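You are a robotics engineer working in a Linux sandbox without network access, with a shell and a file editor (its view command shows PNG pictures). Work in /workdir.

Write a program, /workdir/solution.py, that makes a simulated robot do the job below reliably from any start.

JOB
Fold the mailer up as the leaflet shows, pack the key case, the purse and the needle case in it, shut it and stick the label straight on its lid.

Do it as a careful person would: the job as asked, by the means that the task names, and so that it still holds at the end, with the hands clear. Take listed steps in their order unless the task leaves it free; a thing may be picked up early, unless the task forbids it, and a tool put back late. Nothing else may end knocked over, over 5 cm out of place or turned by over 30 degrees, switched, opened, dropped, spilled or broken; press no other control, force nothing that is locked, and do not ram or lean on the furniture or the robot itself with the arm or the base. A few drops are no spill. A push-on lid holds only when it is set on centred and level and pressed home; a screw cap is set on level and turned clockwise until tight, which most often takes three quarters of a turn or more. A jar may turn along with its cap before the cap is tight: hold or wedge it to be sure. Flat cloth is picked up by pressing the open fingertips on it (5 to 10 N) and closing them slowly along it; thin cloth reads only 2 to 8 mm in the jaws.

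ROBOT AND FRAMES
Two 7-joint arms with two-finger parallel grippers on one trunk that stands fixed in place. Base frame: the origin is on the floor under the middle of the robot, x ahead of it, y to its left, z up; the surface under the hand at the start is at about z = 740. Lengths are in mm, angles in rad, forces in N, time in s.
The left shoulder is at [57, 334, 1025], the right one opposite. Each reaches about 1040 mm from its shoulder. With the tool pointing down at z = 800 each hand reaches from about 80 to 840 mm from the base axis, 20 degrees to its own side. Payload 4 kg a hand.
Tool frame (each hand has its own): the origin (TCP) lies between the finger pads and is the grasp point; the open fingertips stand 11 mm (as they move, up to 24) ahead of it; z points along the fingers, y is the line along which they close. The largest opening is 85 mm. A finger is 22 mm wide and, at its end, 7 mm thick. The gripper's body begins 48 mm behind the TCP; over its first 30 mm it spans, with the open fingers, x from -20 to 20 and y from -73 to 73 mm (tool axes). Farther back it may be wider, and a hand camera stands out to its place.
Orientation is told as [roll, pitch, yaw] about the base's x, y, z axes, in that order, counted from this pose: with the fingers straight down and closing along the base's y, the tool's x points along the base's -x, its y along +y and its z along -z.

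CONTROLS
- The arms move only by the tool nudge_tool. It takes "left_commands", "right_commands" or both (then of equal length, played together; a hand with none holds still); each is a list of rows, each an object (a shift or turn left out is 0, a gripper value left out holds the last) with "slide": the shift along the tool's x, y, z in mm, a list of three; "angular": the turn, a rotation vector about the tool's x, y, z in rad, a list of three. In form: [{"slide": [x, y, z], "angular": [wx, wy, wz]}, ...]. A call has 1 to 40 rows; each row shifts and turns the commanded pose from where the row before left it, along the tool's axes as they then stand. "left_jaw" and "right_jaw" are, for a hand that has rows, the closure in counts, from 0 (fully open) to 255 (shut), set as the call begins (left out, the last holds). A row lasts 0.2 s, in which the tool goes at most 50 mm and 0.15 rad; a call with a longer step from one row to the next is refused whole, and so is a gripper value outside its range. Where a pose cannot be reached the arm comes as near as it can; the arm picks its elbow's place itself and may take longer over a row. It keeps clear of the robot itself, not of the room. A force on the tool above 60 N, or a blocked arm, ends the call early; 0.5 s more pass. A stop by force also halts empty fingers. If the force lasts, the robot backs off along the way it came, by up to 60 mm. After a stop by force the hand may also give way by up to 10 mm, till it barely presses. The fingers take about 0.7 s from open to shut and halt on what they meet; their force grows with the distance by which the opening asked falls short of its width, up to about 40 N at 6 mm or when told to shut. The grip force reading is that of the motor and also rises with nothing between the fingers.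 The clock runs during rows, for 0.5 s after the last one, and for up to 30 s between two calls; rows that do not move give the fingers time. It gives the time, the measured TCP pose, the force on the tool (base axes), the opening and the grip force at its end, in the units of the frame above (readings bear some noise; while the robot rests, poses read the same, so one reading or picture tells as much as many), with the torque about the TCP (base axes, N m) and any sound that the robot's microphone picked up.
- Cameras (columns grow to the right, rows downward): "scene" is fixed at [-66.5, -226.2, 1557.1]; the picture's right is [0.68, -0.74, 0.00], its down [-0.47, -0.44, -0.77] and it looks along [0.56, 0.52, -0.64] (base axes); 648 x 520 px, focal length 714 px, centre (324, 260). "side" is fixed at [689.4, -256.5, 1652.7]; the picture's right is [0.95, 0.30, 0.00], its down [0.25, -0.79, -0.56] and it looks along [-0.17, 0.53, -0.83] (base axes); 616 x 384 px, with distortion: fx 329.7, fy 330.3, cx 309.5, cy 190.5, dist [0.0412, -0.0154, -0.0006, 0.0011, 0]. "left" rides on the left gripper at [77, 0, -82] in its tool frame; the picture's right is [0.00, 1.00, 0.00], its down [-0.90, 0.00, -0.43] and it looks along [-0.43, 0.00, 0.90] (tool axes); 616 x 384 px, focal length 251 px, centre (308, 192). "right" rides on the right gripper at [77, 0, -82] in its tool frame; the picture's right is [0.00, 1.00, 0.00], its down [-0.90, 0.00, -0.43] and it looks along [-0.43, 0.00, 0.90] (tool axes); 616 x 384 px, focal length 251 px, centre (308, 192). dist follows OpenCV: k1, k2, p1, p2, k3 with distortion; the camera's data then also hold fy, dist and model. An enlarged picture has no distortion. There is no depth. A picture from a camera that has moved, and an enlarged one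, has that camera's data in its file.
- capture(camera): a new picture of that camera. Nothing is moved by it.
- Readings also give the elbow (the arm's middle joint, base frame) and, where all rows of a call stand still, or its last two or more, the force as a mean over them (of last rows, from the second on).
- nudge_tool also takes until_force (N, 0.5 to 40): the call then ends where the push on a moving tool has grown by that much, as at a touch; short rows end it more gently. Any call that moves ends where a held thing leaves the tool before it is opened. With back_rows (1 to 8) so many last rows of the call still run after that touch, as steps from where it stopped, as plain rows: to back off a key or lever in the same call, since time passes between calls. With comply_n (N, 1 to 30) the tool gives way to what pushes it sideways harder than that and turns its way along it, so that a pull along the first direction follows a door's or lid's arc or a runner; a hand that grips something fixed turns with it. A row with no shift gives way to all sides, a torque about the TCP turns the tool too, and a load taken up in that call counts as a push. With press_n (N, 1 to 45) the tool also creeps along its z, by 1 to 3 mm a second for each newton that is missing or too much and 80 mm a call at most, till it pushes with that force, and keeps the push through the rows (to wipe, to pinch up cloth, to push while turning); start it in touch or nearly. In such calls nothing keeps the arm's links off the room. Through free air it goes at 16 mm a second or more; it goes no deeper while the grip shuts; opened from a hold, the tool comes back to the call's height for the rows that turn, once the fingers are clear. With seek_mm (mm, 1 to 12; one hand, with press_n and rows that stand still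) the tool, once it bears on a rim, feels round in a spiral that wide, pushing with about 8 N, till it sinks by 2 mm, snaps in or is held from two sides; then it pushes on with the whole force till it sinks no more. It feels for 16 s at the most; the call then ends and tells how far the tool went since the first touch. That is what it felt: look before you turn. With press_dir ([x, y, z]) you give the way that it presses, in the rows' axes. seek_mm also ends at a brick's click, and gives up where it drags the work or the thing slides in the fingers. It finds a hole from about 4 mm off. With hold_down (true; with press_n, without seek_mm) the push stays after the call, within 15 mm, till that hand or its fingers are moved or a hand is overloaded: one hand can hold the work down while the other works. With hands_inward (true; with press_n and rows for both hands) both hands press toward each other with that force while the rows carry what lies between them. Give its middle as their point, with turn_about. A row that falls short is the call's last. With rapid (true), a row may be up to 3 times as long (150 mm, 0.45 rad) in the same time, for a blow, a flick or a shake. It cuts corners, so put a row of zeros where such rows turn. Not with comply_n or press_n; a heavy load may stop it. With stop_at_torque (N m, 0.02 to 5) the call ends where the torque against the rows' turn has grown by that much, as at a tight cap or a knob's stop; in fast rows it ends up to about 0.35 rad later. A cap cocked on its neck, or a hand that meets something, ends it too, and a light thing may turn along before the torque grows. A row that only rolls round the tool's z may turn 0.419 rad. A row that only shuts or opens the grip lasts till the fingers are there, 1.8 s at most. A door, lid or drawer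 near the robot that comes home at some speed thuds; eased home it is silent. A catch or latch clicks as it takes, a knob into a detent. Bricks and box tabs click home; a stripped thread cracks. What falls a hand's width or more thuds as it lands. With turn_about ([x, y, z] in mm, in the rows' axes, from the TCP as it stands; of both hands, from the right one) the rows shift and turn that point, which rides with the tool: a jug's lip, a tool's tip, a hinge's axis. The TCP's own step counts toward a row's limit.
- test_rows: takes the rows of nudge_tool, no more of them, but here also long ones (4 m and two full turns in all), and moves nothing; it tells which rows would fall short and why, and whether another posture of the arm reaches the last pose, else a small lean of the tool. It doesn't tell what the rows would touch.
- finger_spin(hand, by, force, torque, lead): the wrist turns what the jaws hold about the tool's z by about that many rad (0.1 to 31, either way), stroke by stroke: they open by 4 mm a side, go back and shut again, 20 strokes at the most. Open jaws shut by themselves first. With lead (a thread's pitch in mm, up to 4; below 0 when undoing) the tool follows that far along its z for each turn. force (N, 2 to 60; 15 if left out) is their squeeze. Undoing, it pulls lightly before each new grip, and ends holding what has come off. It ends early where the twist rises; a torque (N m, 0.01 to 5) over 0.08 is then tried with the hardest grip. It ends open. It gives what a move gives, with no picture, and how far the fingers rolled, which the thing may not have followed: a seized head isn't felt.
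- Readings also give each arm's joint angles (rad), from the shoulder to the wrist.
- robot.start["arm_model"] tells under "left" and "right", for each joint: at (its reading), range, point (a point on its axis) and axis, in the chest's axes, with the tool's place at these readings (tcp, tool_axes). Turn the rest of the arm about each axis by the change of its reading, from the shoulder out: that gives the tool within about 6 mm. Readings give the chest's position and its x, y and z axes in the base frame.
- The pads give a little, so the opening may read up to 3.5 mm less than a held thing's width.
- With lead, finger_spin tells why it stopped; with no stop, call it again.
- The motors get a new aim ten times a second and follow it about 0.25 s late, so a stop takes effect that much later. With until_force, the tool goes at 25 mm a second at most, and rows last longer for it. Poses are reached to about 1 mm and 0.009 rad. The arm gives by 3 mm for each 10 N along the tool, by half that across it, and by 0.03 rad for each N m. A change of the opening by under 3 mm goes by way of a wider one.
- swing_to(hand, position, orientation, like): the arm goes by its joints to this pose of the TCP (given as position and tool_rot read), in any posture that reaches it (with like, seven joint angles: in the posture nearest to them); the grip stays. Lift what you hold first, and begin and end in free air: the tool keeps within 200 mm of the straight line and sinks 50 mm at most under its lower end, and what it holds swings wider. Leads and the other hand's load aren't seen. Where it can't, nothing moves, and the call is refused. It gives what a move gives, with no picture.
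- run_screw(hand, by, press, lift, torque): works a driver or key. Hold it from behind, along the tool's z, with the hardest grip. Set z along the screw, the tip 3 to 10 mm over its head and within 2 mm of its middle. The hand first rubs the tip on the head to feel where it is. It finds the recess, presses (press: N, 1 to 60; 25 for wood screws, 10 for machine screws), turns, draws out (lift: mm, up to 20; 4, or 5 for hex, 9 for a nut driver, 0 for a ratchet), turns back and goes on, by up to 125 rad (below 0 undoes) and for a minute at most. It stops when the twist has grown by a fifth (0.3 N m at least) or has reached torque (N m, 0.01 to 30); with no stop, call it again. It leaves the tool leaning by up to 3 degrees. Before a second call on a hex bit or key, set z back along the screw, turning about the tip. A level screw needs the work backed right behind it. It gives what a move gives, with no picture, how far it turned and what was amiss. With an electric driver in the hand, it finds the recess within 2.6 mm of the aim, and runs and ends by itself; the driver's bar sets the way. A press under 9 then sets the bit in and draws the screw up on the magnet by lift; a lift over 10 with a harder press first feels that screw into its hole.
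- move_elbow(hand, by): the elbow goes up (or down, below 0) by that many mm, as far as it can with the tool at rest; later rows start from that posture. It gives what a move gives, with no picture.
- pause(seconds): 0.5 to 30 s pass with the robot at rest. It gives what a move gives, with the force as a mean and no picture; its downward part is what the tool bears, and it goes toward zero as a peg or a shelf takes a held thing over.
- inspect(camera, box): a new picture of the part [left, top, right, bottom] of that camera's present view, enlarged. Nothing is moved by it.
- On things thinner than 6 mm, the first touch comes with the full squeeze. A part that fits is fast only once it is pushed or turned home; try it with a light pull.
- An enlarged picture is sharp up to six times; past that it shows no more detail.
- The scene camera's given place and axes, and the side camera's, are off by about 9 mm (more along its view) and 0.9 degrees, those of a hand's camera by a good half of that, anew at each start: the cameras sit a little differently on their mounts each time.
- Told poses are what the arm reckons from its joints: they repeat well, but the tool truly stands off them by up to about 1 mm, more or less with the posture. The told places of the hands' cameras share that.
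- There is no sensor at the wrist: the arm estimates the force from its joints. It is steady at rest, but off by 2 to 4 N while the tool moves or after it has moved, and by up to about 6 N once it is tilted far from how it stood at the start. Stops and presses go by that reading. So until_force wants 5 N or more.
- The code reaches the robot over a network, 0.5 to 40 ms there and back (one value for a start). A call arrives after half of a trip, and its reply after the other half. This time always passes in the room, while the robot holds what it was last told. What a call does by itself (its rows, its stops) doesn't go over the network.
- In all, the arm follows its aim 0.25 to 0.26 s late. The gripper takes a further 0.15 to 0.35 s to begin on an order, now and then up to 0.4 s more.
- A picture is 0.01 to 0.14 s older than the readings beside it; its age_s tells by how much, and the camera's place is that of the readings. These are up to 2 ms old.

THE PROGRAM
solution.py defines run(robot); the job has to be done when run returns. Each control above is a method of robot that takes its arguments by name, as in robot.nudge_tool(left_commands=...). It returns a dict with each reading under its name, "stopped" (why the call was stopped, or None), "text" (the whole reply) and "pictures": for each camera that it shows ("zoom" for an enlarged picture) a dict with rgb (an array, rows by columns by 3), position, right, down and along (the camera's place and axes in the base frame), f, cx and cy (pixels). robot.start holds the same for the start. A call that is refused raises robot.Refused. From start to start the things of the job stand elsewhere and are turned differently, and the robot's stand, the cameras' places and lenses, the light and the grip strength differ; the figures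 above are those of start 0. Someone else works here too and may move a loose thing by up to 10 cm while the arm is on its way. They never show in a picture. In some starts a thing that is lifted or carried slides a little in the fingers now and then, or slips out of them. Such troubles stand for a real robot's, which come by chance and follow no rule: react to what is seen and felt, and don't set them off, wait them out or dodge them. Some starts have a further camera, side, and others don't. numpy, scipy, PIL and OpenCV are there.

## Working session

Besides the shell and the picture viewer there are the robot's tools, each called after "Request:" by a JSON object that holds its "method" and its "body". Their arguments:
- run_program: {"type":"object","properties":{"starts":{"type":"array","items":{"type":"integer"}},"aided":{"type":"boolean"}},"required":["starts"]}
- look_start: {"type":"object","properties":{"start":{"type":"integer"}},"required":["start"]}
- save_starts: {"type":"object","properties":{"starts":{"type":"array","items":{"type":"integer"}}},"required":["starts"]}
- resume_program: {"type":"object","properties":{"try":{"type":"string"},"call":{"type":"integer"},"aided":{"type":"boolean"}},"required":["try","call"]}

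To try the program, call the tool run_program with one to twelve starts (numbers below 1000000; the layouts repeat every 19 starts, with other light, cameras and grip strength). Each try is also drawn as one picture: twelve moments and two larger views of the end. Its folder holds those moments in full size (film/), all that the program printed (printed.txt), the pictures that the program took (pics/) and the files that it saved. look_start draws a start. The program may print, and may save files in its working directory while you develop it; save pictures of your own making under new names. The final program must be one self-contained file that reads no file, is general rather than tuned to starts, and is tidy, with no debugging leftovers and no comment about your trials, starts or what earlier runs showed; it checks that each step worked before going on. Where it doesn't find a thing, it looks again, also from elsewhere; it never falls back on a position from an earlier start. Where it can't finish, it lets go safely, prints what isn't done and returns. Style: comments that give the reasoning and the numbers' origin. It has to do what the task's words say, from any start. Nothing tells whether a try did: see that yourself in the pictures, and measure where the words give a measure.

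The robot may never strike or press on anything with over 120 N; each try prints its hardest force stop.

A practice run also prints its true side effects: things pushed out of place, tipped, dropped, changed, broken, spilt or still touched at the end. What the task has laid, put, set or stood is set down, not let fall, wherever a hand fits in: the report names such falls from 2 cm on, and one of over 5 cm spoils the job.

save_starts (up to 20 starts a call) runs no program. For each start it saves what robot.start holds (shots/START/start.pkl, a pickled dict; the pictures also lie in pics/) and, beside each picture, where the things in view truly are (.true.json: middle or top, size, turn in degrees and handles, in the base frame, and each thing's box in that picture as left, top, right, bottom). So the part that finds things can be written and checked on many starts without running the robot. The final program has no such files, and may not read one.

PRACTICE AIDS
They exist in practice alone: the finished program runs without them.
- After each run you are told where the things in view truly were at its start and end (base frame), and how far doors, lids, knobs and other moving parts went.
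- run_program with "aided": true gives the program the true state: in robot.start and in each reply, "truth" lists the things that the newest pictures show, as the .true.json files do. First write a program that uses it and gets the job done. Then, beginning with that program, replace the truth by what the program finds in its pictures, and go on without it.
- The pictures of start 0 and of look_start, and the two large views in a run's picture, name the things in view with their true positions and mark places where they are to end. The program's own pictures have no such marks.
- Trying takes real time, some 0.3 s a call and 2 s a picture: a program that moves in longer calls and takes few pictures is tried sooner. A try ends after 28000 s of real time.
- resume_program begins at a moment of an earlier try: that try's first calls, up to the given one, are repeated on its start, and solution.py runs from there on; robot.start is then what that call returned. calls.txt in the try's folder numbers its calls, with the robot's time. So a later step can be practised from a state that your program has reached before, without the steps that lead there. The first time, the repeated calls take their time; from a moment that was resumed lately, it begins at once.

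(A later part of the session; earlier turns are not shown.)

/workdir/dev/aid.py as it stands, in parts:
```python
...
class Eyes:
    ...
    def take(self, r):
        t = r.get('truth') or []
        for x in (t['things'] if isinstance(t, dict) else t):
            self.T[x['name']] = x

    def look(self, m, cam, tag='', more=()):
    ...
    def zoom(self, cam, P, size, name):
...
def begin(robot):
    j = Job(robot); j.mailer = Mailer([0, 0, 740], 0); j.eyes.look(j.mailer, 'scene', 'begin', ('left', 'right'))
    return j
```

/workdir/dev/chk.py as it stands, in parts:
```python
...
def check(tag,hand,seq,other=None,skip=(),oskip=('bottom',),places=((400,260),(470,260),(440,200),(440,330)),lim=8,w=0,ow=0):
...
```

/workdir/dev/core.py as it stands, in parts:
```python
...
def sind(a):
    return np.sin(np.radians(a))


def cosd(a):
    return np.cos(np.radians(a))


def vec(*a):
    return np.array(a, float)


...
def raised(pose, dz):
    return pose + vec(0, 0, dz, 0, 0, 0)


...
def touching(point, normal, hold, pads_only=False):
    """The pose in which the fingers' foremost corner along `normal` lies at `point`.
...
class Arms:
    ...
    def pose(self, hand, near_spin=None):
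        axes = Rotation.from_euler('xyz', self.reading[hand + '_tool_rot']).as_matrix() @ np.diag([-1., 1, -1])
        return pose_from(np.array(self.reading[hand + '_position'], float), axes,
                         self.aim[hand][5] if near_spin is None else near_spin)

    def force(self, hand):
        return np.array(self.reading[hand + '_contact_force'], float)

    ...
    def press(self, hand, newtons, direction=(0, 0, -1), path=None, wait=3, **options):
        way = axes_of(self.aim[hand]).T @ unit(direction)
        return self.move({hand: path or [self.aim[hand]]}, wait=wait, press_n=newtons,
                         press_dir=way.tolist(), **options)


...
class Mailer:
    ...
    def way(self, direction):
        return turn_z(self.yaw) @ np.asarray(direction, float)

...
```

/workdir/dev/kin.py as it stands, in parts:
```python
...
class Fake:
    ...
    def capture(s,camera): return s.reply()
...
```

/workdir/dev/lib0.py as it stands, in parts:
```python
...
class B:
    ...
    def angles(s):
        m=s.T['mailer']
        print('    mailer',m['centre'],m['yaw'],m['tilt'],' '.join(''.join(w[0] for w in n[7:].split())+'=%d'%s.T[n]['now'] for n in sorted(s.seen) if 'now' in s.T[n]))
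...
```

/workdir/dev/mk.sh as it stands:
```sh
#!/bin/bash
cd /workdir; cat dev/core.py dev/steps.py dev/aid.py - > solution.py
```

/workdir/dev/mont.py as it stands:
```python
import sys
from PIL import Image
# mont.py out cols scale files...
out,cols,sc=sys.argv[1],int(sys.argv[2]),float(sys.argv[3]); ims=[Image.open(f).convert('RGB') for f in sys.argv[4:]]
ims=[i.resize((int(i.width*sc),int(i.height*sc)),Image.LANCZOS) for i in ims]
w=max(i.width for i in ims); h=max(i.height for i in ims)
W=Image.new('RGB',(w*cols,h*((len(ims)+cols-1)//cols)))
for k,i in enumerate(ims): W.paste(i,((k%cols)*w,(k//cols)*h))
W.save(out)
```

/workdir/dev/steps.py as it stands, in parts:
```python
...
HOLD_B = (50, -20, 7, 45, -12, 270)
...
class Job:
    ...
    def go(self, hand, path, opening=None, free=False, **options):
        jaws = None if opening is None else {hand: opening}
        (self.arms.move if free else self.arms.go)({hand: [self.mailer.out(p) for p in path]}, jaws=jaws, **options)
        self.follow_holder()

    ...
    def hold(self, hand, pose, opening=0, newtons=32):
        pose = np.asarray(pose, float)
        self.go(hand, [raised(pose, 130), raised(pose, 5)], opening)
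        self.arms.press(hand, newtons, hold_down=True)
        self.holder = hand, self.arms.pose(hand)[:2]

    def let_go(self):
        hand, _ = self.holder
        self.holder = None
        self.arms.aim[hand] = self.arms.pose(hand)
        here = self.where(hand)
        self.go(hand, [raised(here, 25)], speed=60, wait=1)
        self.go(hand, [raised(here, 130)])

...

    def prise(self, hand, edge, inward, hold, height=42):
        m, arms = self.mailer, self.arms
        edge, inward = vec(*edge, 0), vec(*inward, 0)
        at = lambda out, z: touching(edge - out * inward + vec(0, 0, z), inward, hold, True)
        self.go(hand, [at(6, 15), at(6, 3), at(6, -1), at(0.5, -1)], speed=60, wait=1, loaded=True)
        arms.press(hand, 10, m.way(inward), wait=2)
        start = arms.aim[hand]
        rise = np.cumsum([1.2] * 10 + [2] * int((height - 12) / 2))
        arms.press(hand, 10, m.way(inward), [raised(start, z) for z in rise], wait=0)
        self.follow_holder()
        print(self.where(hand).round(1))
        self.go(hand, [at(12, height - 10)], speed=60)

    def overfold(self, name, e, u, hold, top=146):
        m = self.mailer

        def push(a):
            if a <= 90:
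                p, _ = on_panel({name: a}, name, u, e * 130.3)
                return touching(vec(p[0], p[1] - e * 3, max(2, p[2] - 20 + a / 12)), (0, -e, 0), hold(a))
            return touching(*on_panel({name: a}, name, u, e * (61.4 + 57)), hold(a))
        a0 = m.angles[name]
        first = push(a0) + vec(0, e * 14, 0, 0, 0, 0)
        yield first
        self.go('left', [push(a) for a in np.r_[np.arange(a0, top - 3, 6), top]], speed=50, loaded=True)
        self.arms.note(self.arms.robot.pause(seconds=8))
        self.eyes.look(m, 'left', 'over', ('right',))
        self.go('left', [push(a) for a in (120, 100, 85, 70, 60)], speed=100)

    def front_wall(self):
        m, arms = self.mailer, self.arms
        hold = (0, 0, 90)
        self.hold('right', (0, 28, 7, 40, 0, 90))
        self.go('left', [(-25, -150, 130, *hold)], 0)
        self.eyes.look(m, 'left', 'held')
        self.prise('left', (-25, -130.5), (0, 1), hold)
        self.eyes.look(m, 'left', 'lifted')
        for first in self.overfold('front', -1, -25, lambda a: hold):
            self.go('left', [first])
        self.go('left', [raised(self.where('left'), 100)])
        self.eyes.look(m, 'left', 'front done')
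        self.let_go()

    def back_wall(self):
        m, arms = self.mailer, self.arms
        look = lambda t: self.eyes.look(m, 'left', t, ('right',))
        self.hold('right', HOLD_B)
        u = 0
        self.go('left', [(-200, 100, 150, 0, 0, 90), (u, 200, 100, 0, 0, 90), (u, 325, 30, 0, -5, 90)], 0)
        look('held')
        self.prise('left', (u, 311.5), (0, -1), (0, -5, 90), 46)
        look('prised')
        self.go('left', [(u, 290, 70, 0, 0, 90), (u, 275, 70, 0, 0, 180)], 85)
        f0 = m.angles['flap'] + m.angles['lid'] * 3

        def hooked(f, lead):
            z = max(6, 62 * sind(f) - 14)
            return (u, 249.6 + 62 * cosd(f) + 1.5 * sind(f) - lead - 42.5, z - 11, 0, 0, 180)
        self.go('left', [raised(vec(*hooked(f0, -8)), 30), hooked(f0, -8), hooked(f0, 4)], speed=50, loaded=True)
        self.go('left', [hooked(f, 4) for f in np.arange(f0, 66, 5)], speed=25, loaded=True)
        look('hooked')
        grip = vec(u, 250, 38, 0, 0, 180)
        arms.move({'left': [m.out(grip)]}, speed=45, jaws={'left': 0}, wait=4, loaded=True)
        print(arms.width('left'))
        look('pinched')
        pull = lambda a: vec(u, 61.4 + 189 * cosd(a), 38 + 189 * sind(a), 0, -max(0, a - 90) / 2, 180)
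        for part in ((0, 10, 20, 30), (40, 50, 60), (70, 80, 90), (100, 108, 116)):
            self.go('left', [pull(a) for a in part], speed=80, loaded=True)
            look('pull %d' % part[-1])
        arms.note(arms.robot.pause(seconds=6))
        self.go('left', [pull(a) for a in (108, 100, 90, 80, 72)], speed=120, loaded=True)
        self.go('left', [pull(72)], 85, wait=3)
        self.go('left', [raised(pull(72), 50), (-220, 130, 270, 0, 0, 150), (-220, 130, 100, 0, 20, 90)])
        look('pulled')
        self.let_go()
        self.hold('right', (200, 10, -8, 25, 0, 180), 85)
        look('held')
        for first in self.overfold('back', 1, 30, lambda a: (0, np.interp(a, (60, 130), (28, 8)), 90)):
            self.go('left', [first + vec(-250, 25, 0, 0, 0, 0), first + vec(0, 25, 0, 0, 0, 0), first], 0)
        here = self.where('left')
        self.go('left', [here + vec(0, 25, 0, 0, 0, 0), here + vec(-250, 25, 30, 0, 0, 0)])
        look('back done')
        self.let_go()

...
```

```bash
cd /workdir; ls runs/022_start12/pics | grep png | head -12; python3 dev/mont.py tmp/m.png 2 1 runs/022_start12/pics/1{09,15}_left.png runs/022_start12/pics/1{20,23}_left.png 2>&1 | tail -1; grep -n "prise" -r runs/020_start12/solution.py | tail; tail -40 runs/020_start12/solution.py; cat runs/020_start12/printed.txt; tail -32 runs/019_start12/solution.py; cat runs/019_start12/printed.txt
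```

```text
125_scene.png
126_left.png
127_right.png
132_left.png
133_right.png
138_left.png
139_right.png
144_left.png
145_right.png
147_left.png
148_right.png
150_left.png
FileNotFoundError: [Errno 2] No such file or directory: 'runs/022_start12/pics/109_left.png'
class Eyes:
    def __init__(self, robot, arms):
        self.robot, self.arms, self.T, self.n, self.t0 = robot, arms, {}, 0, time.time()
        self.take(robot.start)
        self.shown = {}

    def take(self, r):
        t = r.get('truth') or []
        for x in (t['things'] if isinstance(t, dict) else t):
            self.T[x['name']] = x

    def look(self, m, cam, tag='', more=()):
        for c in (cam, *more):
            r = self.robot.capture(camera=c); self.take(r)
        t = self.T['mailer']
        was = m.centre[:2].copy()
        m.centre[:2] = t['centre'][:2]; m.yaw = t['yaw']
        for n in m.angles:
            if TRUE[n] in self.T: m.angles[n] = self.T[TRUE[n]]['now']
        ch = {n: a for n, a in m.angles.items() if abs(a - self.shown.get(n, 0)) > 1.2}
        self.shown.update(ch)
        w = [h for h in HANDS if h == cam] or ['left']
        print('%-11s t%.0f c%s y%d%s' % (tag, self.arms.reading['t'], m.centre[:2].astype(int), m.yaw, ' tilt%d' % t['tilt'] if t['tilt'] else ''), 'p', m.into(self.arms.pose(w[0]))[:3].round().astype(int), 'F', (turn_z(-m.yaw) @ self.arms.force(w[0])).round().astype(int),
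              ' '.join('%s=%.0f' % (''.join(w[0] for w in n.split()) if ' ' in n else n, a) for n, a in ch.items()), *[x for x in self.arms.reading['text'].split('\n') if 'click' in x or 'thud' in x or 'crack' in x])

    def zoom(self, cam, P, size, name):
        if not hasattr(self, cam) or cam in HANDS: setattr(self, cam, self.robot.capture(camera=cam)['pictures'][cam])
        c = getattr(self, cam); d = np.array(P) - c['position']; z = d @ c['along']
        x, y = c['cx'] + c['f'] * (d @ c['right']) / z, c['cy'] + c['f'] * (d @ c['down']) / z
        w = c['f'] * size / z / 2; H, W = c['rgb'].shape[:2]; h = w * H / W
        r = self.robot.inspect(camera=cam, box=[int(v) for v in (max(0, x - w), max(0, y - h), min(W, x + w), min(H, y + h))]); self.take(r)
        Image.fromarray(r['pictures']['zoom']['rgb']).save(name + '.png')


def begin(robot):
    j = Job(robot); j.mailer = Mailer([0, 0, 740], 0); j.eyes.look(j.mailer, 'scene', 'begin', ('left', 'right'))
    return j
def run(robot):
    j=begin(robot); m=j.mailer; m.angles['lid']=6
    j.back_wall()
begin       t263 c[451 261] y-90 p [-220  124   99] F [0 1 1] rfe=-13
held        t271 c[451 261] y-90 p [ 29 330  32] F [0 2 2] front=87 lid=6
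preload     t273 c[448 262] y-89 p [ 34 324   5] F [ 0 13  3] 
want 10 14  t277 c[445 262] y-89 p [ 29 308  70] F [2 4 0] lid=20 flap=2
want 20 18  t280 c[445 262] y-89 p [ 30 276 120] F [-1  5  0] lid=30 flap=5
want 33 23  t283 c[445 262] y-89 p [ 29 223 172] F [-1  2  1] lid=40
want 44 29  t285 c[445 262] y-89 p [ 30 164 185] F [0 4 0] back=26 lid=53
want 58 28  t288 c[445 262] y-89 p [ 30 114 137] F [1 3 0] back=18 lid=84 flap=2
want 100 27 t291 c[445 262] y-89 p [30 42 92] F [ 0  0 -1] lid=126
want 125 9  t294 c[445 262] y-89 p [31 35 55] F [-1  0  9] back=30 lid=139 rw=-6
want 147 9  t296 c[445 262] y-89 p [31 23 43] F [ 0 -3 18] front=69 back=45 lid=142 flap=-2 rw=-14
back done   t311 c[446 262] y-89 p [-219  123   99] F [0 3 0] lw=-9 rw=-9
   STOP stopped in row 4 (right hand): the held thing left the tool; the commanded pose is now the measured one
              ' '.join('%s=%.0f' % (''.join(w[0] for w in n.split()) if ' ' in n else n, a) for n, a in ch.items()), *[x for x in self.arms.reading['text'].split('\n') if 'click' in x or 'thud' in x or 'crack' in x])

    def zoom(self, cam, P, size, name):
        if not hasattr(self, cam) or cam in HANDS: setattr(self, cam, self.robot.capture(camera=cam)['pictures'][cam])
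        c = getattr(self, cam); d = np.array(P) - c['position']; z = d @ c['along']
        x, y = c['cx'] + c['f'] * (d @ c['right']) / z, c['cy'] + c['f'] * (d @ c['down']) / z
        w = c['f'] * size / z / 2; H, W = c['rgb'].shape[:2]; h = w * H / W
        r = self.robot.inspect(camera=cam, box=[int(v) for v in (max(0, x - w), max(0, y - h), min(W, x + w), min(H, y + h))]); self.take(r)
        Image.fromarray(r['pictures']['zoom']['rgb']).save(name + '.png')


def begin(robot):
    j = Job(robot); j.mailer = Mailer([0, 0, 740], 0); j.eyes.look(j.mailer, 'scene', 'begin', ('left', 'right'))
    return j
def run(robot):
    j=begin(robot); m=j.mailer; hold=(0,0,90)
    j.holder='right',j.arms.pose('right')[:2]
    def push(a):
        if a <= 90:
            p, _ = on_panel({'front': a}, 'front', -25, -130.5)
            return touching(vec(p[0], p[1] + 3, max(2, p[2] - 20 + a / 12)), (0, 1, 0), hold)
        return touching(*on_panel({'front': a}, 'front', -25, -61.4 - 57), hold)
    j.go('left',[raised(j.where('left'),70),raised(push(50),60),push(50)])
    for top,dwell in ((85,0),(100,0),(144,8),(150,8)):
        j.go('left',[push(a) for a in list(range(70,top,10))+[top]],speed=80,loaded=True)
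        if dwell: j.arms.note(robot.pause(seconds=dwell))
        j.eyes.look(m,'left','over %d'%top)
        j.go('left',[push(a) for a in (120,100,85,70,50) if a<top],speed=100)
        j.eyes.look(m,'left','free')
    j.go('left',[raised(push(50),100)])
    j.let_go()
    j.back_wall()
begin       t168 c[459 263] y-91 p [-25 -29  35] F [2 2 2] front=64
over 85     t171 c[459 263] y-91 p [-25 -77  57] F [0 1 0] front=88
free        t172 c[459 263] y-91 p [ -24 -115   37] F [-1  1  2] front=80
over 100    t174 c[459 263] y-91 p [-25 -65  58] F [ 0  0 -2] front=100
free        t175 c[459 263] y-91 p [ -24 -116   37] F [ 1 -1  1] front=80
over 144    t186 c[459 263] y-91 p [-25 -29  37] F [ 0 -4  6] front=142 lfe=-14 rfe=-14
free        t188 c[459 263] y-91 p [ -25 -115   38] F [-1  3  1] front=84 lfe=-1 rfe=-1
over 150    t200 c[459 263] y-91 p [-25 -26  33] F [ 0 -4  8] front=147 lfe=-28 rfe=-28
free        t202 c[459 263] y-91 p [ -24 -115   37] F [ 0  1 -1] front=88 lfe=-13 rfe=-13
held        t214 c[455 261] y-91 p [ 27 334  31] F [ 1  2 -1] 
preload     t216 c[452 261] y-90 p [ 30 324   5] F [-2 14  1] 
caught      t219 c[450 261] y-90 p [ 26 323  15] F [-1 10  2] lid=3 flap=1
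want 5 4    t220 c[449 261] y-90 p [ 26 321  38] F [-1 11 -1] lid=6 flap=3
want 10 8   t222 c[449 261] y-90 p [ 26 313  71] F [-2  8  2] lid=12 flap=6
want 15 12  t223 c[449 261] y-90 p [ 26 299 103] F [-2  8  2] lid=19 flap=8
want 20 15  t225 c[449 261] y-90 p [ 27 282 128] F [1 4 2] lid=28
want 26 16  t227 c[449 261] y-90 p [ 30 262 150] F [1 1 1] lid=6 flap=0
want 33 18  t228 c[449 261] y-90 p [ 31 238 174] F [0 2 0] 
want 40 22  t230 c[450 261] y-90 p [ 30 201 199] F [-2  2 -1] 
want 47 27  t232 c[450 261] y-90 p [ 30 161 220] F [ 1  0 -1] 
want 53 28  t234 c[450 261] y-90 p [ 30 137 198] F [ 2  1 -2] 
want 60 28  t235 c[450 261] y-90 p [ 30 113 177] F [2 4 0] 
want 70 27  t237 c[450 261] y-90 p [ 30  85 154] F [2 0 0] 
want 85 26  t239 c[450 261] y-90 p [ 30  59 123] F [0 1 0] 
want 100 21 t240 c[450 261] y-90 p [29 46 93] F [ 0 -1  0] 
want 112 14 t242 c[450 261] y-90 p [30 42 73] F [0 2 0] 
want 125 7  t243 c[450 261] y-90 p [30 38 52] F [-1  0  1] 
want 135 7  t244 c[450 261] y-90 p [30 32 44] F [-1  1  0] 
want 148 7  t245 c[450 261] y-90 p [31 23 33] F [0 2 1] 
back done   t259 c[451 261] y-90 p [-220  123  100] F [-1  2  1] 
   STOP stopped in row 4 (right hand): the held thing left the tool; the commanded pose is now the measured one
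```

```bash
cd /workdir; python3 dev/mont.py tmp/m.png 2 1 runs/022_start12/pics/1{32,38}_left.png runs/022_start12/pics/1{33,39}_right.png
```

```text
(no output)
```

View /workdir/tmp/m.png

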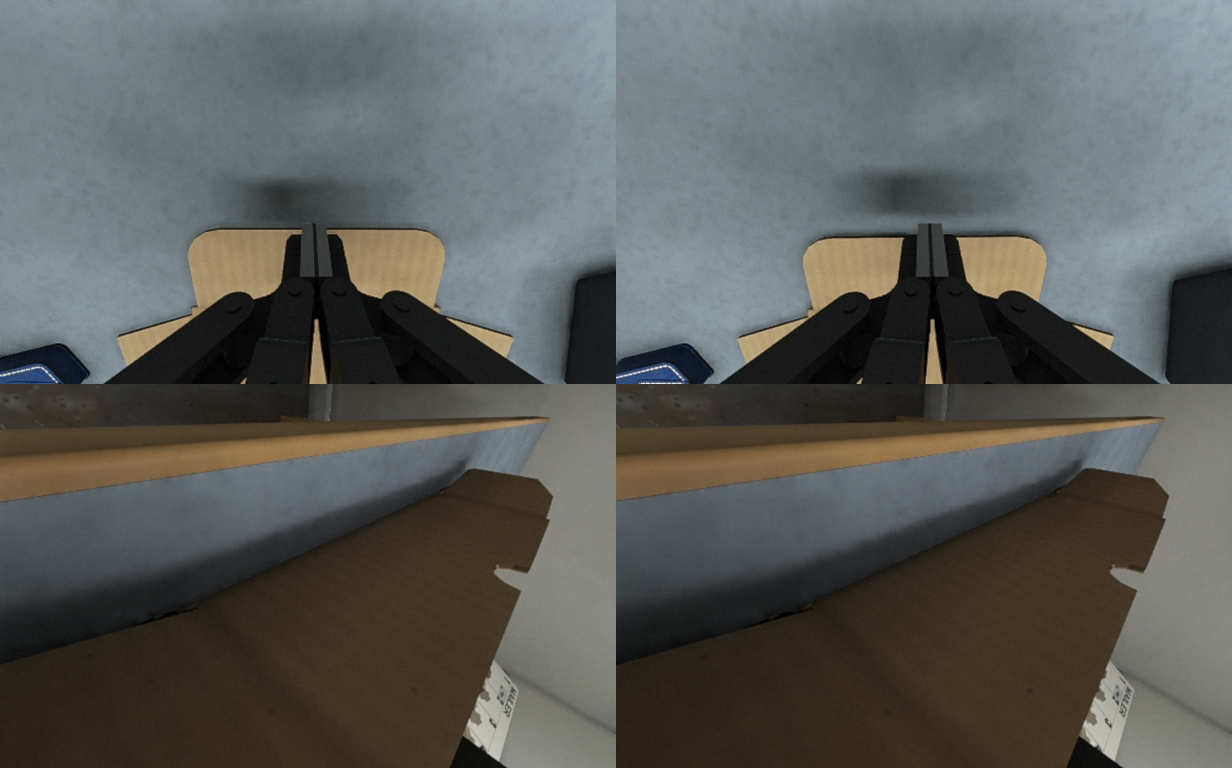

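```bash
cd /workdir; python3 - <<'EOF'
import re
s=open('dev/steps.py').read()
s=s.replace("def prise(self, hand, edge, inward, hold, height=42):","def prise(self, hand, edge, inward, hold, height=42, kick=0):")
s=s.replace("arms.press(hand, 10, m.way(inward), [raised(start, z) for z in rise], wait=0)","arms.press(hand, 10, m.way(inward), [raised(start, z) + np.r_[m.way(inward) * np.interp(z, (20, 40), (0, kick)), 0, 0, 0]\n                                             for z in rise], wait=0)")
s=s.replace("(0, -5, 90), 46)\n        look('prised')","(0, -5, 90), 56, 15)\n        look('prised')\n        assert m.angles['flap'] > 10")
s=s.replace("[first + vec(-250, 25, 0, 0, 0, 0), first + vec(0, 25, 0, 0, 0, 0), first], 0)","[first + vec(-250, 25, 30, 0, 0, 0), first + vec(-180, 25, 0, 0, 0, 0), first + vec(0, 25, 0, 0, 0, 0), first], 0)")
open('dev/steps.py','w').write(s)
s=open('dev/aid.py').read()
s=s.replace("for c in (cam, *more):\n            r = self.robot.capture(camera=c); self.take(r)","for c in (cam, *more):\n            r = self.robot.capture(camera=c); self.take(r)\n            Image.fromarray(r['pictures'][c]['rgb']).save('v%02d_%s_%s.png' % (self.n, tag.replace(' ', '_'), c))\n        self.n += 1")
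open('dev/aid.py','w').write(s)
EOF
dev/mk.sh <<'EOF'
def run(robot):
    j=begin(robot)
    j.back_wall()
    j.eyes.zoom('scene',j.mailer.centre+[0,0,60],500,'a')
EOF
```

```text
(no output)
```

Request:
{"method": "resume_program", "body": {"try": "019_start12", "call": 102, "aided": true}}

```text
start 12: the program crashed; ended at 229 s after 14 calls; force stops 0; side effects: or box is still touched; picture: runs/023_start12/film.png
truly, at the start (base frame, mm): mailer middle [516.0, 251.0, 741.0], turned -89.0 degrees; key case middle [454.0, 633.0, 748.0], turned 70.0 degrees; mailer inside top [520.0, 251.0, 743.0], turned -89.0 degrees; purse middle [682.0, 603.0, 749.0], turned 159.0 degrees; needle case middle [645.0, 478.0, 748.0], turned 106.0 degrees; label middle [651.0, 0.0, 815.0], turned -75.0 degrees; mailer right front ear middle [425.0, 126.0, 741.0], turned to -0.0 degrees (shut 90.0, open 0.0); mailer left inner wall middle [511.0, 459.0, 741.0], turned to 0.0 degrees (shut 90.0, open 0.0); mailer right wall top middle [521.0, 80.0, 741.0], turned to 0.0 degrees (shut 90.0, open 0.0); mailer right inner wall middle [521.0, 43.0, 741.0], turned to 0.0 degrees (shut 90.0, open 0.0); mailer right outer wall middle [520.0, 118.0, 741.0], turned to 0.0 degrees (shut 90.0, open 0.0); mailer left wall top middle [512.0, 421.0, 741.0], turned to 0.0 degrees (shut 90.0, open 0.0); mailer front wall middle [421.0, 248.0, 741.0], turned to 0.0 degrees (shut 90.0, open 0.0); mailer left outer wall middle [513.0, 384.0, 741.0], turned to 0.0 degrees (shut 90.0, open 0.0); mailer left front ear middle [419.0, 371.0, 741.0], turned to -0.0 degrees (shut 90.0, open 0.0); mailer left back ear middle [608.0, 375.0, 741.0], turned to 0.0 degrees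 (shut 90.0, open 0.0)
truly, at the end (base frame, mm): mailer middle [456.0, 263.0, 741.0], turned -91.0 degrees; key case middle [454.0, 633.0, 748.0], turned 70.0 degrees; mailer inside top [460.0, 263.0, 743.0], turned -91.0 degrees; purse middle [682.0, 603.0, 749.0], turned 159.0 degrees; needle case middle [645.0, 478.0, 748.0], turned 106.0 degrees; label middle [651.0, 0.0, 815.0], turned -75.0 degrees; mailer right front ear middle [385.0, 142.0, 774.0], turned to -12.6 degrees (shut 90.0, open 0.0); mailer right outer wall middle [454.0, 130.0, 742.0], turned to 0.1 degrees (shut 90.0, open 0.0); mailer front wall middle [393.0, 264.0, 776.0], turned to 87.4 degrees (shut 90.0, open 0.0); mailer tuck flap middle [737.0, 259.0, 742.0], turned to 0.7 degrees (shut 90.0, open 0.0); mailer right wall top middle [453.0, 92.0, 742.0], turned to -0.0 degrees (shut 90.0, open 0.0); mailer right back ear middle [549.0, 139.0, 742.0], turned to 0.2 degrees (shut 90.0, open 0.0); mailer back wall middle [552.0, 261.0, 742.0], turned to 0.2 degrees (shut 90.0, open 0.0); mailer right inner wall middle [453.0, 55.0, 742.0], turned to -0.1 degrees (shut 90.0, open 0.0); mailer lid middle [646.0, 260.0, 742.0], turned to -0.3 degrees (shut 90.0, open 0.0); mailer right lid wing middle [645.0, 147.0, 742.0], turned to 0.2 degrees (shut 90.0, open 0.0)
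truly, parts that move: mailer right front ear turns from 90 (shut) to 0 (open) degrees: -0 at the start, -12.6 to -0 on the way, -12.6 at the end; mailer left inner wall turns from 90 (shut) to 0 (open) degrees: 0 at the start, 0 to 0 on the way, 0 at the end; mailer right wall top turns from 90 (shut) to 0 (open) degrees: 0 at the start, 0 to 0 on the way, -0 at the end; mailer right inner wall turns from 90 (shut) to 0 (open) degrees: 0 at the start, -0.1 to 0 on the way, -0.1 at the end; mailer right outer wall turns from 90 (shut) to 0 (open) degrees: 0 at the start, 0 to 0.1 on the way, 0.1 at the end; mailer left wall top turns from 90 (shut) to 0 (open) degrees: 0 at the start, 0 to 0 on the way, 0 at the end; mailer front wall turns from 90 (shut) to 0 (open) degrees: 0 at the start, 0 to 87.4 on the way, 87.4 at the end; mailer left outer wall turns from 90 (shut) to 0 (open) degrees: 0 at the start, 0 to 0.2 on the way, 0.2 at the end
begin       t205 c[455 261] y-91 p [ -26 -111  137] F [1 2 0] front=87 lfe=-13 rfe=-13
held        t218 c[456 262] y-91 p [ -2 323  30] F [1 1 1] 
[ -0.6 316.7  56.2   0.2  -5.7  90. ]
prised      t229 c[456 263] y-91 p [  1 332  47] F [0 2 1] 
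Traceback (most recent call last):
  File "solution.py", line 463, in run
    j.back_wall()
    ~~~~~~~~~~~^^
  File "solution.py", line 365, in back_wall
    assert m.angles['flap'] > 10
           ^^^^^^^^^^^^^^^^^^^^^
AssertionError
```

```bash
cd /workdir; cat > tmp/c1.py <<'EOF'
import sys; sys.path[:0]=['/workdir/dev']
from chk import *
A={'front':88}
for H in ((0,195,7,25,-25,90),(0,195,7,28,-20,90),(0,180,7,20,-25,90)):
    check('flap %s'%(H,),'left',[((0,330,30,0,-5,90),A),((0,322,0,0,-5,90),A),((0,305,42,0,-5,90),A),((0,265,50,0,-5,90),A)],other=np.array(H,float),skip=('flap','lid'),oskip=('lid',),places=((400,260),(470,260),(440,200),(440,330),(460,300)),lim=15)
EOF
python3 tmp/c1.py
```

```text
flap (0, 195, 7, 25, -25, 90) -> hands:2(@3.0)
flap (0, 195, 7, 28, -20, 90) -> hands:-10(@3.0)
flap (0, 180, 7, 20, -25, 90) -> hands:2(@3.0)
```

```bash
cd /workdir; python3 - <<'EOF'
s=open('dev/steps.py').read()
s=s.replace("        self.hold('right', HOLD_B)\n        u = 0","        self.hold('right', (0, 155, 7, 25, -28, 90))\n        u = 0")
s=s.replace("(0, -5, 90), 56, 15)","(0, -5, 90), 44)")
s=s.replace("        look('pinched')\n","        look('pinched')\n        self.let_go()\n        self.hold('right', HOLD_B)\n")
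s=s.replace("f0 = m.angles['flap'] + m.angles['lid'] * 3","f0 = m.angles['flap']")
open('dev/steps.py','w').write(s)
EOF
cat > tmp/c1.py <<'EOF'
import sys; sys.path[:0]=['/workdir/dev']
from chk import *
A={'front':88}
H=(0,155,7,25,-28,90)
check('flap %s'%(H,),'left',[((0,330,30,0,-5,90),A),((0,322,0,0,-5,90),A),((0,305,42,0,-5,90),A),((0,290,70,0,0,90),A),((0,275,70,0,0,180),A,85),((0,265,0,0,0,180),A,85),((0,230,30,0,0,180),A,85),((0,250,38,0,0,180),A,0)],other=np.array(H,float),skip=('flap','lid'),oskip=('lid',),places=((400,260),(470,260),(440,200),(440,330),(460,300)),lim=15)
G=(0,250,38,0,0,180)
check('swap','right',[(H,A),(raised(np.array(H,float),130),A),((50,-20,137,45,-12,270),A),((50,-20,7,45,-12,270),A)],other=np.array(G,float),skip=('lid','bottom'),oskip=('lid',),places=((400,260),(470,260),(440,200),(440,330),(460,300)),lim=15)
EOF
python3 tmp/c1.py
dev/mk.sh <<'EOF'
def run(robot):
    j=begin(robot)
    j.back_wall()
    j.eyes.zoom('scene',j.mailer.centre+[0,0,60],500,'a')
EOF
```

```text
flap (0, 155, 7, 25, -28, 90) -> O:back:11(pad@0.0) hands:7(@6.0)
swap -> bottom:12(link2@3.0) front:7(knuckle@3.0) back:11(pad@0.0) right outer:11(link1@3.0) right front ear:5(knuckle@3.0) table:14(link1@3.0) hands:12(@0.9)
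```

Request:
{"method": "resume_program", "body": {"try": "019_start12", "call": 102, "aided": true}}

```text
start 12: the program crashed; ended at 226 s after 14 calls; force stops 0; side effects: or box lid is still touched; picture: runs/024_start12/film.png
truly, at the start (base frame, mm): mailer middle [516.0, 251.0, 741.0], turned -89.0 degrees; key case middle [454.0, 633.0, 748.0], turned 70.0 degrees; mailer inside top [520.0, 251.0, 743.0], turned -89.0 degrees; purse middle [682.0, 603.0, 749.0], turned 159.0 degrees; needle case middle [645.0, 478.0, 748.0], turned 106.0 degrees; label middle [651.0, 0.0, 815.0], turned -75.0 degrees; mailer right front ear middle [425.0, 126.0, 741.0], turned to -0.0 degrees (shut 90.0, open 0.0); mailer left inner wall middle [511.0, 459.0, 741.0], turned to 0.0 degrees (shut 90.0, open 0.0); mailer right wall top middle [521.0, 80.0, 741.0], turned to 0.0 degrees (shut 90.0, open 0.0); mailer right inner wall middle [521.0, 43.0, 741.0], turned to 0.0 degrees (shut 90.0, open 0.0); mailer right outer wall middle [520.0, 118.0, 741.0], turned to 0.0 degrees (shut 90.0, open 0.0); mailer left wall top middle [512.0, 421.0, 741.0], turned to 0.0 degrees (shut 90.0, open 0.0); mailer front wall middle [421.0, 248.0, 741.0], turned to 0.0 degrees (shut 90.0, open 0.0); mailer left outer wall middle [513.0, 384.0, 741.0], turned to 0.0 degrees (shut 90.0, open 0.0); mailer left front ear middle [419.0, 371.0, 741.0], turned to -0.0 degrees (shut 90.0, open 0.0); mailer left back ear middle [608.0, 375.0, 741.0], turned to 0.0 degrees (shut 90.0, open 0.0)
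truly, at the end (base frame, mm): mailer middle [459.0, 264.0, 742.0], turned -91.0 degrees; key case middle [454.0, 633.0, 748.0], turned 70.0 degrees; mailer inside top [463.0, 264.0, 743.0], turned -91.0 degrees; purse middle [682.0, 603.0, 749.0], turned 159.0 degrees; needle case middle [645.0, 478.0, 748.0], turned 106.0 degrees; label middle [651.0, 0.0, 815.0], turned -75.0 degrees; mailer back wall middle [555.0, 263.0, 741.0], turned to -0.1 degrees (shut 90.0, open 0.0); mailer lid middle [650.0, 261.0, 741.0], turned to 0.1 degrees (shut 90.0, open 0.0); mailer tuck flap middle [740.0, 260.0, 742.0], turned to 0.3 degrees (shut 90.0, open 0.0); mailer right lid wing middle [648.0, 148.0, 742.0], turned to 0.3 degrees (shut 90.0, open 0.0); mailer right back ear middle [552.0, 140.0, 742.0], turned to 0.2 degrees (shut 90.0, open 0.0); mailer left lid wing middle [652.0, 374.0, 742.0], turned to 0.3 degrees (shut 90.0, open 0.0); mailer left back ear middle [556.0, 385.0, 742.0], turned to 0.2 degrees (shut 90.0, open 0.0); mailer right outer wall middle [457.0, 131.0, 742.0], turned to 0.1 degrees (shut 90.0, open 0.0); mailer left outer wall middle [461.0, 397.0, 742.0], turned to 0.0 degrees (shut 90.0, open 0.0); mailer front wall middle [396.0, 265.0, 776.0], turned to 87.4 degrees (shut 90.0, open 0.0)
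truly, parts that move: mailer right front ear turns from 90 (shut) to 0 (open) degrees: -0 at the start, -12.6 to -0 on the way, -12.6 at the end; mailer left inner wall turns from 90 (shut) to 0 (open) degrees: 0 at the start, 0 to 0 on the way, 0 at the end; mailer right wall top turns from 90 (shut) to 0 (open) degrees: 0 at the start, 0 to 0 on the way, -0 at the end; mailer right inner wall turns from 90 (shut) to 0 (open) degrees: 0 at the start, 0 to 0 on the way, 0 at the end; mailer right outer wall turns from 90 (shut) to 0 (open) degrees: 0 at the start, 0 to 0.1 on the way, 0.1 at the end; mailer left wall top turns from 90 (shut) to 0 (open) degrees: 0 at the start, 0 to 0 on the way, 0 at the end; mailer front wall turns from 90 (shut) to 0 (open) degrees: 0 at the start, 0 to 87.4 on the way, 87.4 at the end; mailer left outer wall turns from 90 (shut) to 0 (open) degrees: 0 at the start, 0 to 0 on the way, 0 at the end
begin       t205 c[455 261] y-91 p [ -26 -111  137] F [1 2 0] front=87 lfe=-13 rfe=-13
held        t215 c[459 264] y-91 p [  0 321  31] F [0 2 1] 
[  0.8 293.1  43.7  -0.   -5.1  89.9]
prised      t225 c[459 264] y-91 p [ -1 334  34] F [1 2 2] 
Traceback (most recent call last):
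  File "solution.py", line 465, in run
    j.back_wall()
    ~~~~~~~~~~~^^
  File "solution.py", line 365, in back_wall
    assert m.angles['flap'] > 10
           ^^^^^^^^^^^^^^^^^^^^^
AssertionError
```

```bash
cd /workdir; ls runs/024_start12 runs/024_start12/film; python3 - <<'EOF'
from PIL import Image
import glob
f=sorted(glob.glob('runs/024_start12/film/*.png'))
print(Image.open(f[0]).size)
EOF
tail -12 runs/024_start12/calls.txt
```

```text
runs/024_start12:
calls.txt
film
film.png
pics
printed.txt
solution.py
v00_begin_left.png
v00_begin_right.png
v00_begin_scene.png
v01_held_left.png
v01_held_right.png
v02_prised_left.png
v02_prised_right.png

runs/024_start12/film:
00_204s.png
01_204s.png
02_205s.png
03_205s.png
04_205s.png
05_205s.png
06_217s.png
07_217s.png
08_217s.png
09_217s.png
10_226s.png
11_226s.png
(640, 400)
105 205.8 s capture
106 209.0 s nudge_tool
107 210.4 s nudge_tool
108 215.1 s nudge_tool
109 215.1 s capture
110 215.3 s capture
111 217.2 s nudge_tool
112 218.3 s nudge_tool
113 224.1 s nudge_tool
114 225.4 s nudge_tool
115 225.4 s capture
116 225.6 s capture
```

View /workdir/runs/024_start12/film.png

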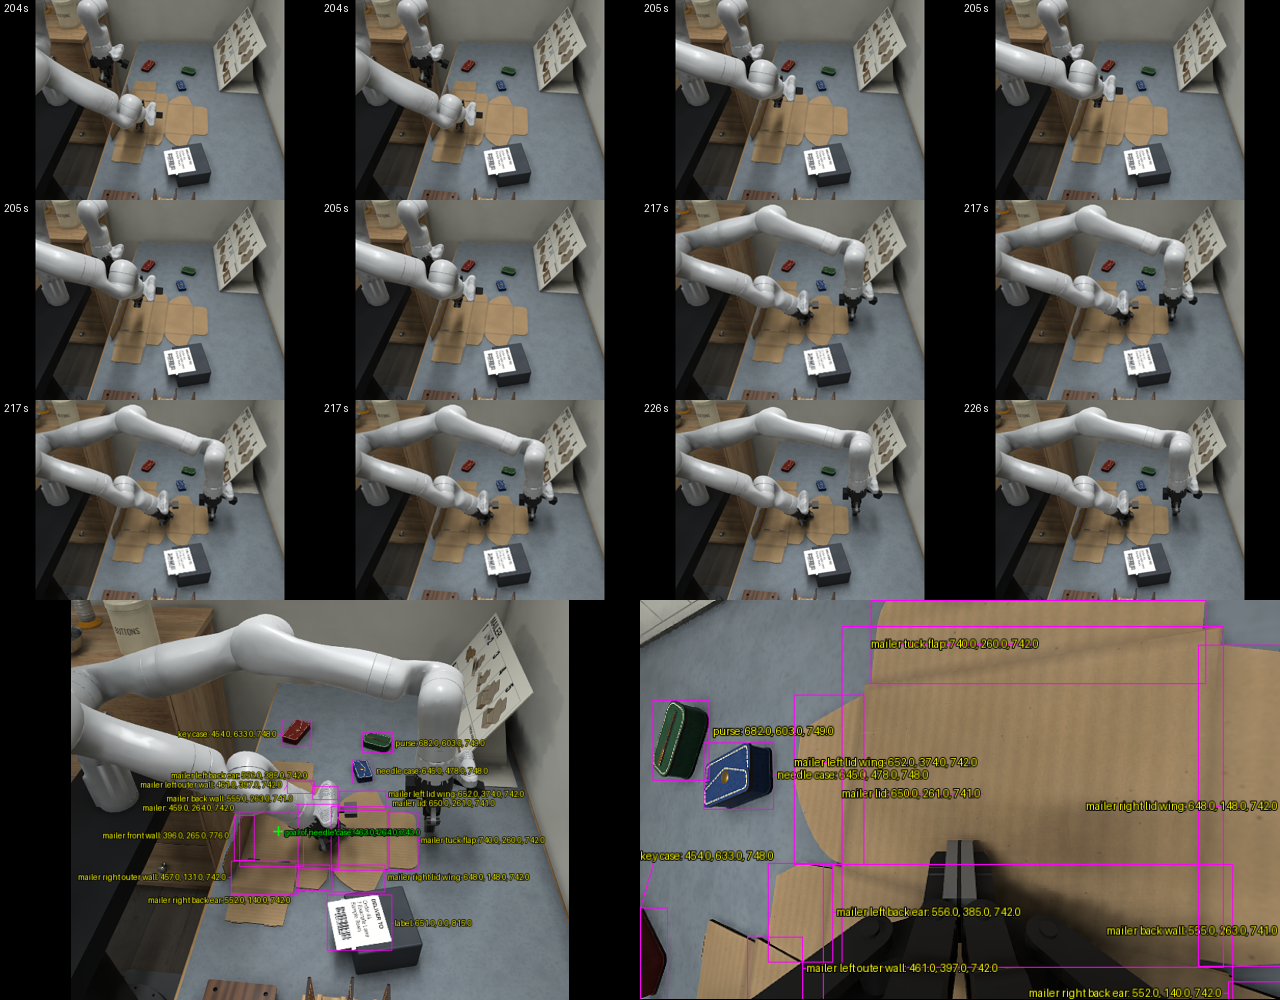

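```bash
cd /workdir; dev/mk.sh <<'EOF'
def run(robot):
    j=begin(robot); m=j.mailer; arms=j.arms
    j.holder='right',j.arms.pose('right')[:2]
    look=lambda t:j.eyes.look(m,'left',t)
    inward=vec(0,-1,0)
    for hold,pre in (((0,-5,90),8),((0,0,90),8),((0,5,90),8),((0,0,90),12)):
        def at(a,out,dz=0):
            return touching(vec(0,249.6+(62+out)*cosd(a)+1.5*sind(a),dz-1+(62+out)*sind(a)+1.5-1.5*cosd(a)),inward,hold,True)
        j.go('left',[at(0,8,15),at(0,8,3),at(0,8)],speed=60,wait=3,loaded=True); look('down %s'%(hold,))
        j.go('left',[at(0,-pre)],speed=30,wait=3,loaded=True); look('pre')
        for part in ((1,2,3),(4,5,6,7,8),(9,10,11,12,13,14),(16,18,20,22),(24,26,28,30,32,34,36)):
            j.go('left',[at(a,-pre) for a in part],speed=30,loaded=True); look('want %d'%part[-1])
            if m.angles['flap']<1 and part[-1]>3: break
        j.go('left',[raised(at(0,14),30)],speed=60); look('free')
        if m.angles['flap']>5: break
EOF
```

```text
(no output)
```

Request:
{"method": "resume_program", "body": {"try": "024_start12", "call": 110, "aided": true}}

```text
start 12: the program ran to its end; ended at 230 s after 19 calls; force stops 0; side effects: or box lid is still touched; picture: runs/025_start12/film.png
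truly, at the start (base frame, mm): mailer middle [516.0, 251.0, 741.0], turned -89.0 degrees; key case middle [454.0, 633.0, 748.0], turned 70.0 degrees; mailer inside top [520.0, 251.0, 743.0], turned -89.0 degrees; purse middle [682.0, 603.0, 749.0], turned 159.0 degrees; needle case middle [645.0, 478.0, 748.0], turned 106.0 degrees; label middle [651.0, 0.0, 815.0], turned -75.0 degrees; mailer right front ear middle [425.0, 126.0, 741.0], turned to -0.0 degrees (shut 90.0, open 0.0); mailer left inner wall middle [511.0, 459.0, 741.0], turned to 0.0 degrees (shut 90.0, open 0.0); mailer right wall top middle [521.0, 80.0, 741.0], turned to 0.0 degrees (shut 90.0, open 0.0); mailer right inner wall middle [521.0, 43.0, 741.0], turned to 0.0 degrees (shut 90.0, open 0.0); mailer right outer wall middle [520.0, 118.0, 741.0], turned to 0.0 degrees (shut 90.0, open 0.0); mailer left wall top middle [512.0, 421.0, 741.0], turned to 0.0 degrees (shut 90.0, open 0.0); mailer front wall middle [421.0, 248.0, 741.0], turned to 0.0 degrees (shut 90.0, open 0.0); mailer left outer wall middle [513.0, 384.0, 741.0], turned to 0.0 degrees (shut 90.0, open 0.0); mailer left front ear middle [419.0, 371.0, 741.0], turned to -0.0 degrees (shut 90.0, open 0.0); mailer left back ear middle [608.0, 375.0, 741.0], turned to 0.0 degrees (shut 90.0, open 0.0)
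truly, at the end (base frame, mm): mailer middle [459.0, 264.0, 742.0], turned -91.0 degrees; key case middle [454.0, 633.0, 748.0], turned 70.0 degrees; mailer inside top [463.0, 264.0, 743.0], turned -91.0 degrees; purse middle [682.0, 603.0, 749.0], turned 159.0 degrees; needle case middle [645.0, 478.0, 748.0], turned 106.0 degrees; label middle [651.0, 0.0, 815.0], turned -75.0 degrees; mailer back wall middle [555.0, 263.0, 741.0], turned to -0.1 degrees (shut 90.0, open 0.0); mailer lid middle [649.0, 261.0, 741.0], turned to 0.1 degrees (shut 90.0, open 0.0); mailer tuck flap middle [739.0, 260.0, 748.0], turned to 12.7 degrees (shut 90.0, open 0.0); mailer right lid wing middle [648.0, 148.0, 742.0], turned to 0.3 degrees (shut 90.0, open 0.0); mailer right back ear middle [552.0, 140.0, 742.0], turned to 0.2 degrees (shut 90.0, open 0.0); mailer left lid wing middle [652.0, 374.0, 742.0], turned to 0.3 degrees (shut 90.0, open 0.0); mailer left back ear middle [555.0, 385.0, 742.0], turned to 0.2 degrees (shut 90.0, open 0.0); mailer right outer wall middle [457.0, 131.0, 742.0], turned to 0.1 degrees (shut 90.0, open 0.0); mailer left outer wall middle [461.0, 397.0, 742.0], turned to 0.0 degrees (shut 90.0, open 0.0); mailer front wall middle [396.0, 265.0, 776.0], turned to 87.4 degrees (shut 90.0, open 0.0)
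truly, parts that move: mailer right front ear turns from 90 (shut) to 0 (open) degrees: -0 at the start, -12.6 to -0 on the way, -12.6 at the end; mailer left inner wall turns from 90 (shut) to 0 (open) degrees: 0 at the start, 0 to 0 on the way, 0 at the end; mailer right wall top turns from 90 (shut) to 0 (open) degrees: 0 at the start, 0 to 0 on the way, -0 at the end; mailer right inner wall turns from 90 (shut) to 0 (open) degrees: 0 at the start, 0 to 0 on the way, 0 at the end; mailer right outer wall turns from 90 (shut) to 0 (open) degrees: 0 at the start, 0 to 0.1 on the way, 0.1 at the end; mailer left wall top turns from 90 (shut) to 0 (open) degrees: 0 at the start, 0 to 0 on the way, 0 at the end; mailer front wall turns from 90 (shut) to 0 (open) degrees: 0 at the start, 0 to 87.4 on the way, 87.4 at the end; mailer left outer wall turns from 90 (shut) to 0 (open) degrees: 0 at the start, 0 to 0 on the way, 0 at the end
begin       t215 c[459 264] y-91 p [  0 321  30] F [0 2 1] front=87
down (0, -5, 90) t218 c[459 264] y-91 p [  0 331   1] F [-1  3  3] 
pre         t220 c[459 264] y-91 p [  0 324   4] F [ 1 18  2] flap=3
want 3      t221 c[459 264] y-91 p [  0 324   6] F [ 2 17  1] flap=5
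want 8      t223 c[459 264] y-91 p [  0 323  11] F [ 2 18  1] flap=9
want 14     t225 c[459 264] y-91 p [  0 322  16] F [ 3 18  2] flap=13
want 22     t226 c[459 264] y-91 p [  0 320  23] F [ 2 15  2] flap=21
want 36     t228 c[459 264] y-91 p [  0 313  37] F [ 2 14  3] flap=35
free        t230 c[459 264] y-91 p [  0 336  29] F [1 1 2] flap=13
```

```bash
cd /workdir; python3 - <<'EOF'
s=open('dev/steps.py').read()
a=s.index("    def prise("); b=s.index("    def overfold(")
s=s[:a]+'''    def prise(self, hand, edge, inward, radius, hold, height=38):
        m, arms = self.mailer, self.arms
        edge, inward = vec(*edge, 0), vec(*inward, 0)

        def at(z, bite):
            back = radius - np.sqrt(radius ** 2 - max(z, 0) ** 2)
            return touching(edge + (back + bite) * inward + vec(0, 0, z - 1), inward, hold, True)
        self.go(hand, [at(0, -7) + vec(0, 0, 15, 0, 0, 0), raised(at(0, -7), 4), at(0, -7)], speed=60, wait=2, loaded=True)
        idle = arms.force(hand)
        push = lambda: (idle - arms.force(hand)) @ m.way(inward)
        bite = 7.0
        self.go(hand, [at(0, bite)], speed=30, wait=2, loaded=True)
        log = [push()]
        for rise in (np.arange(1, 13), np.arange(14, height + 1, 2)):
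            bite += np.clip((13 - push()) * 0.6, -1, 4)
            self.go(hand, [at(z, bite) for z in rise], speed=30, loaded=True)
            log += [push()]
        print('prise', np.array(log), round(bite, 1))
        caught = push() > 4
        self.go(hand, [at(height, -5), raised(at(0, -12), height - 10)], speed=60)
        return caught

'''+s[b:]
s=s.replace("(-25, -130.5), (0, 1), hold)","(-25, -130.5), (0, 1), 69, hold)")
s=s.replace("(0, -1), (0, -5, 90), 44)","(0, -1), 62, (0, -5, 90))")
open('dev/steps.py','w').write(s)
EOF
dev/mk.sh <<'EOF'
def run(robot):
    j=begin(robot)
    j.back_wall()
    j.eyes.zoom('scene',j.mailer.centre+[0,0,60],500,'a')
EOF
```

```text
(no output)
```

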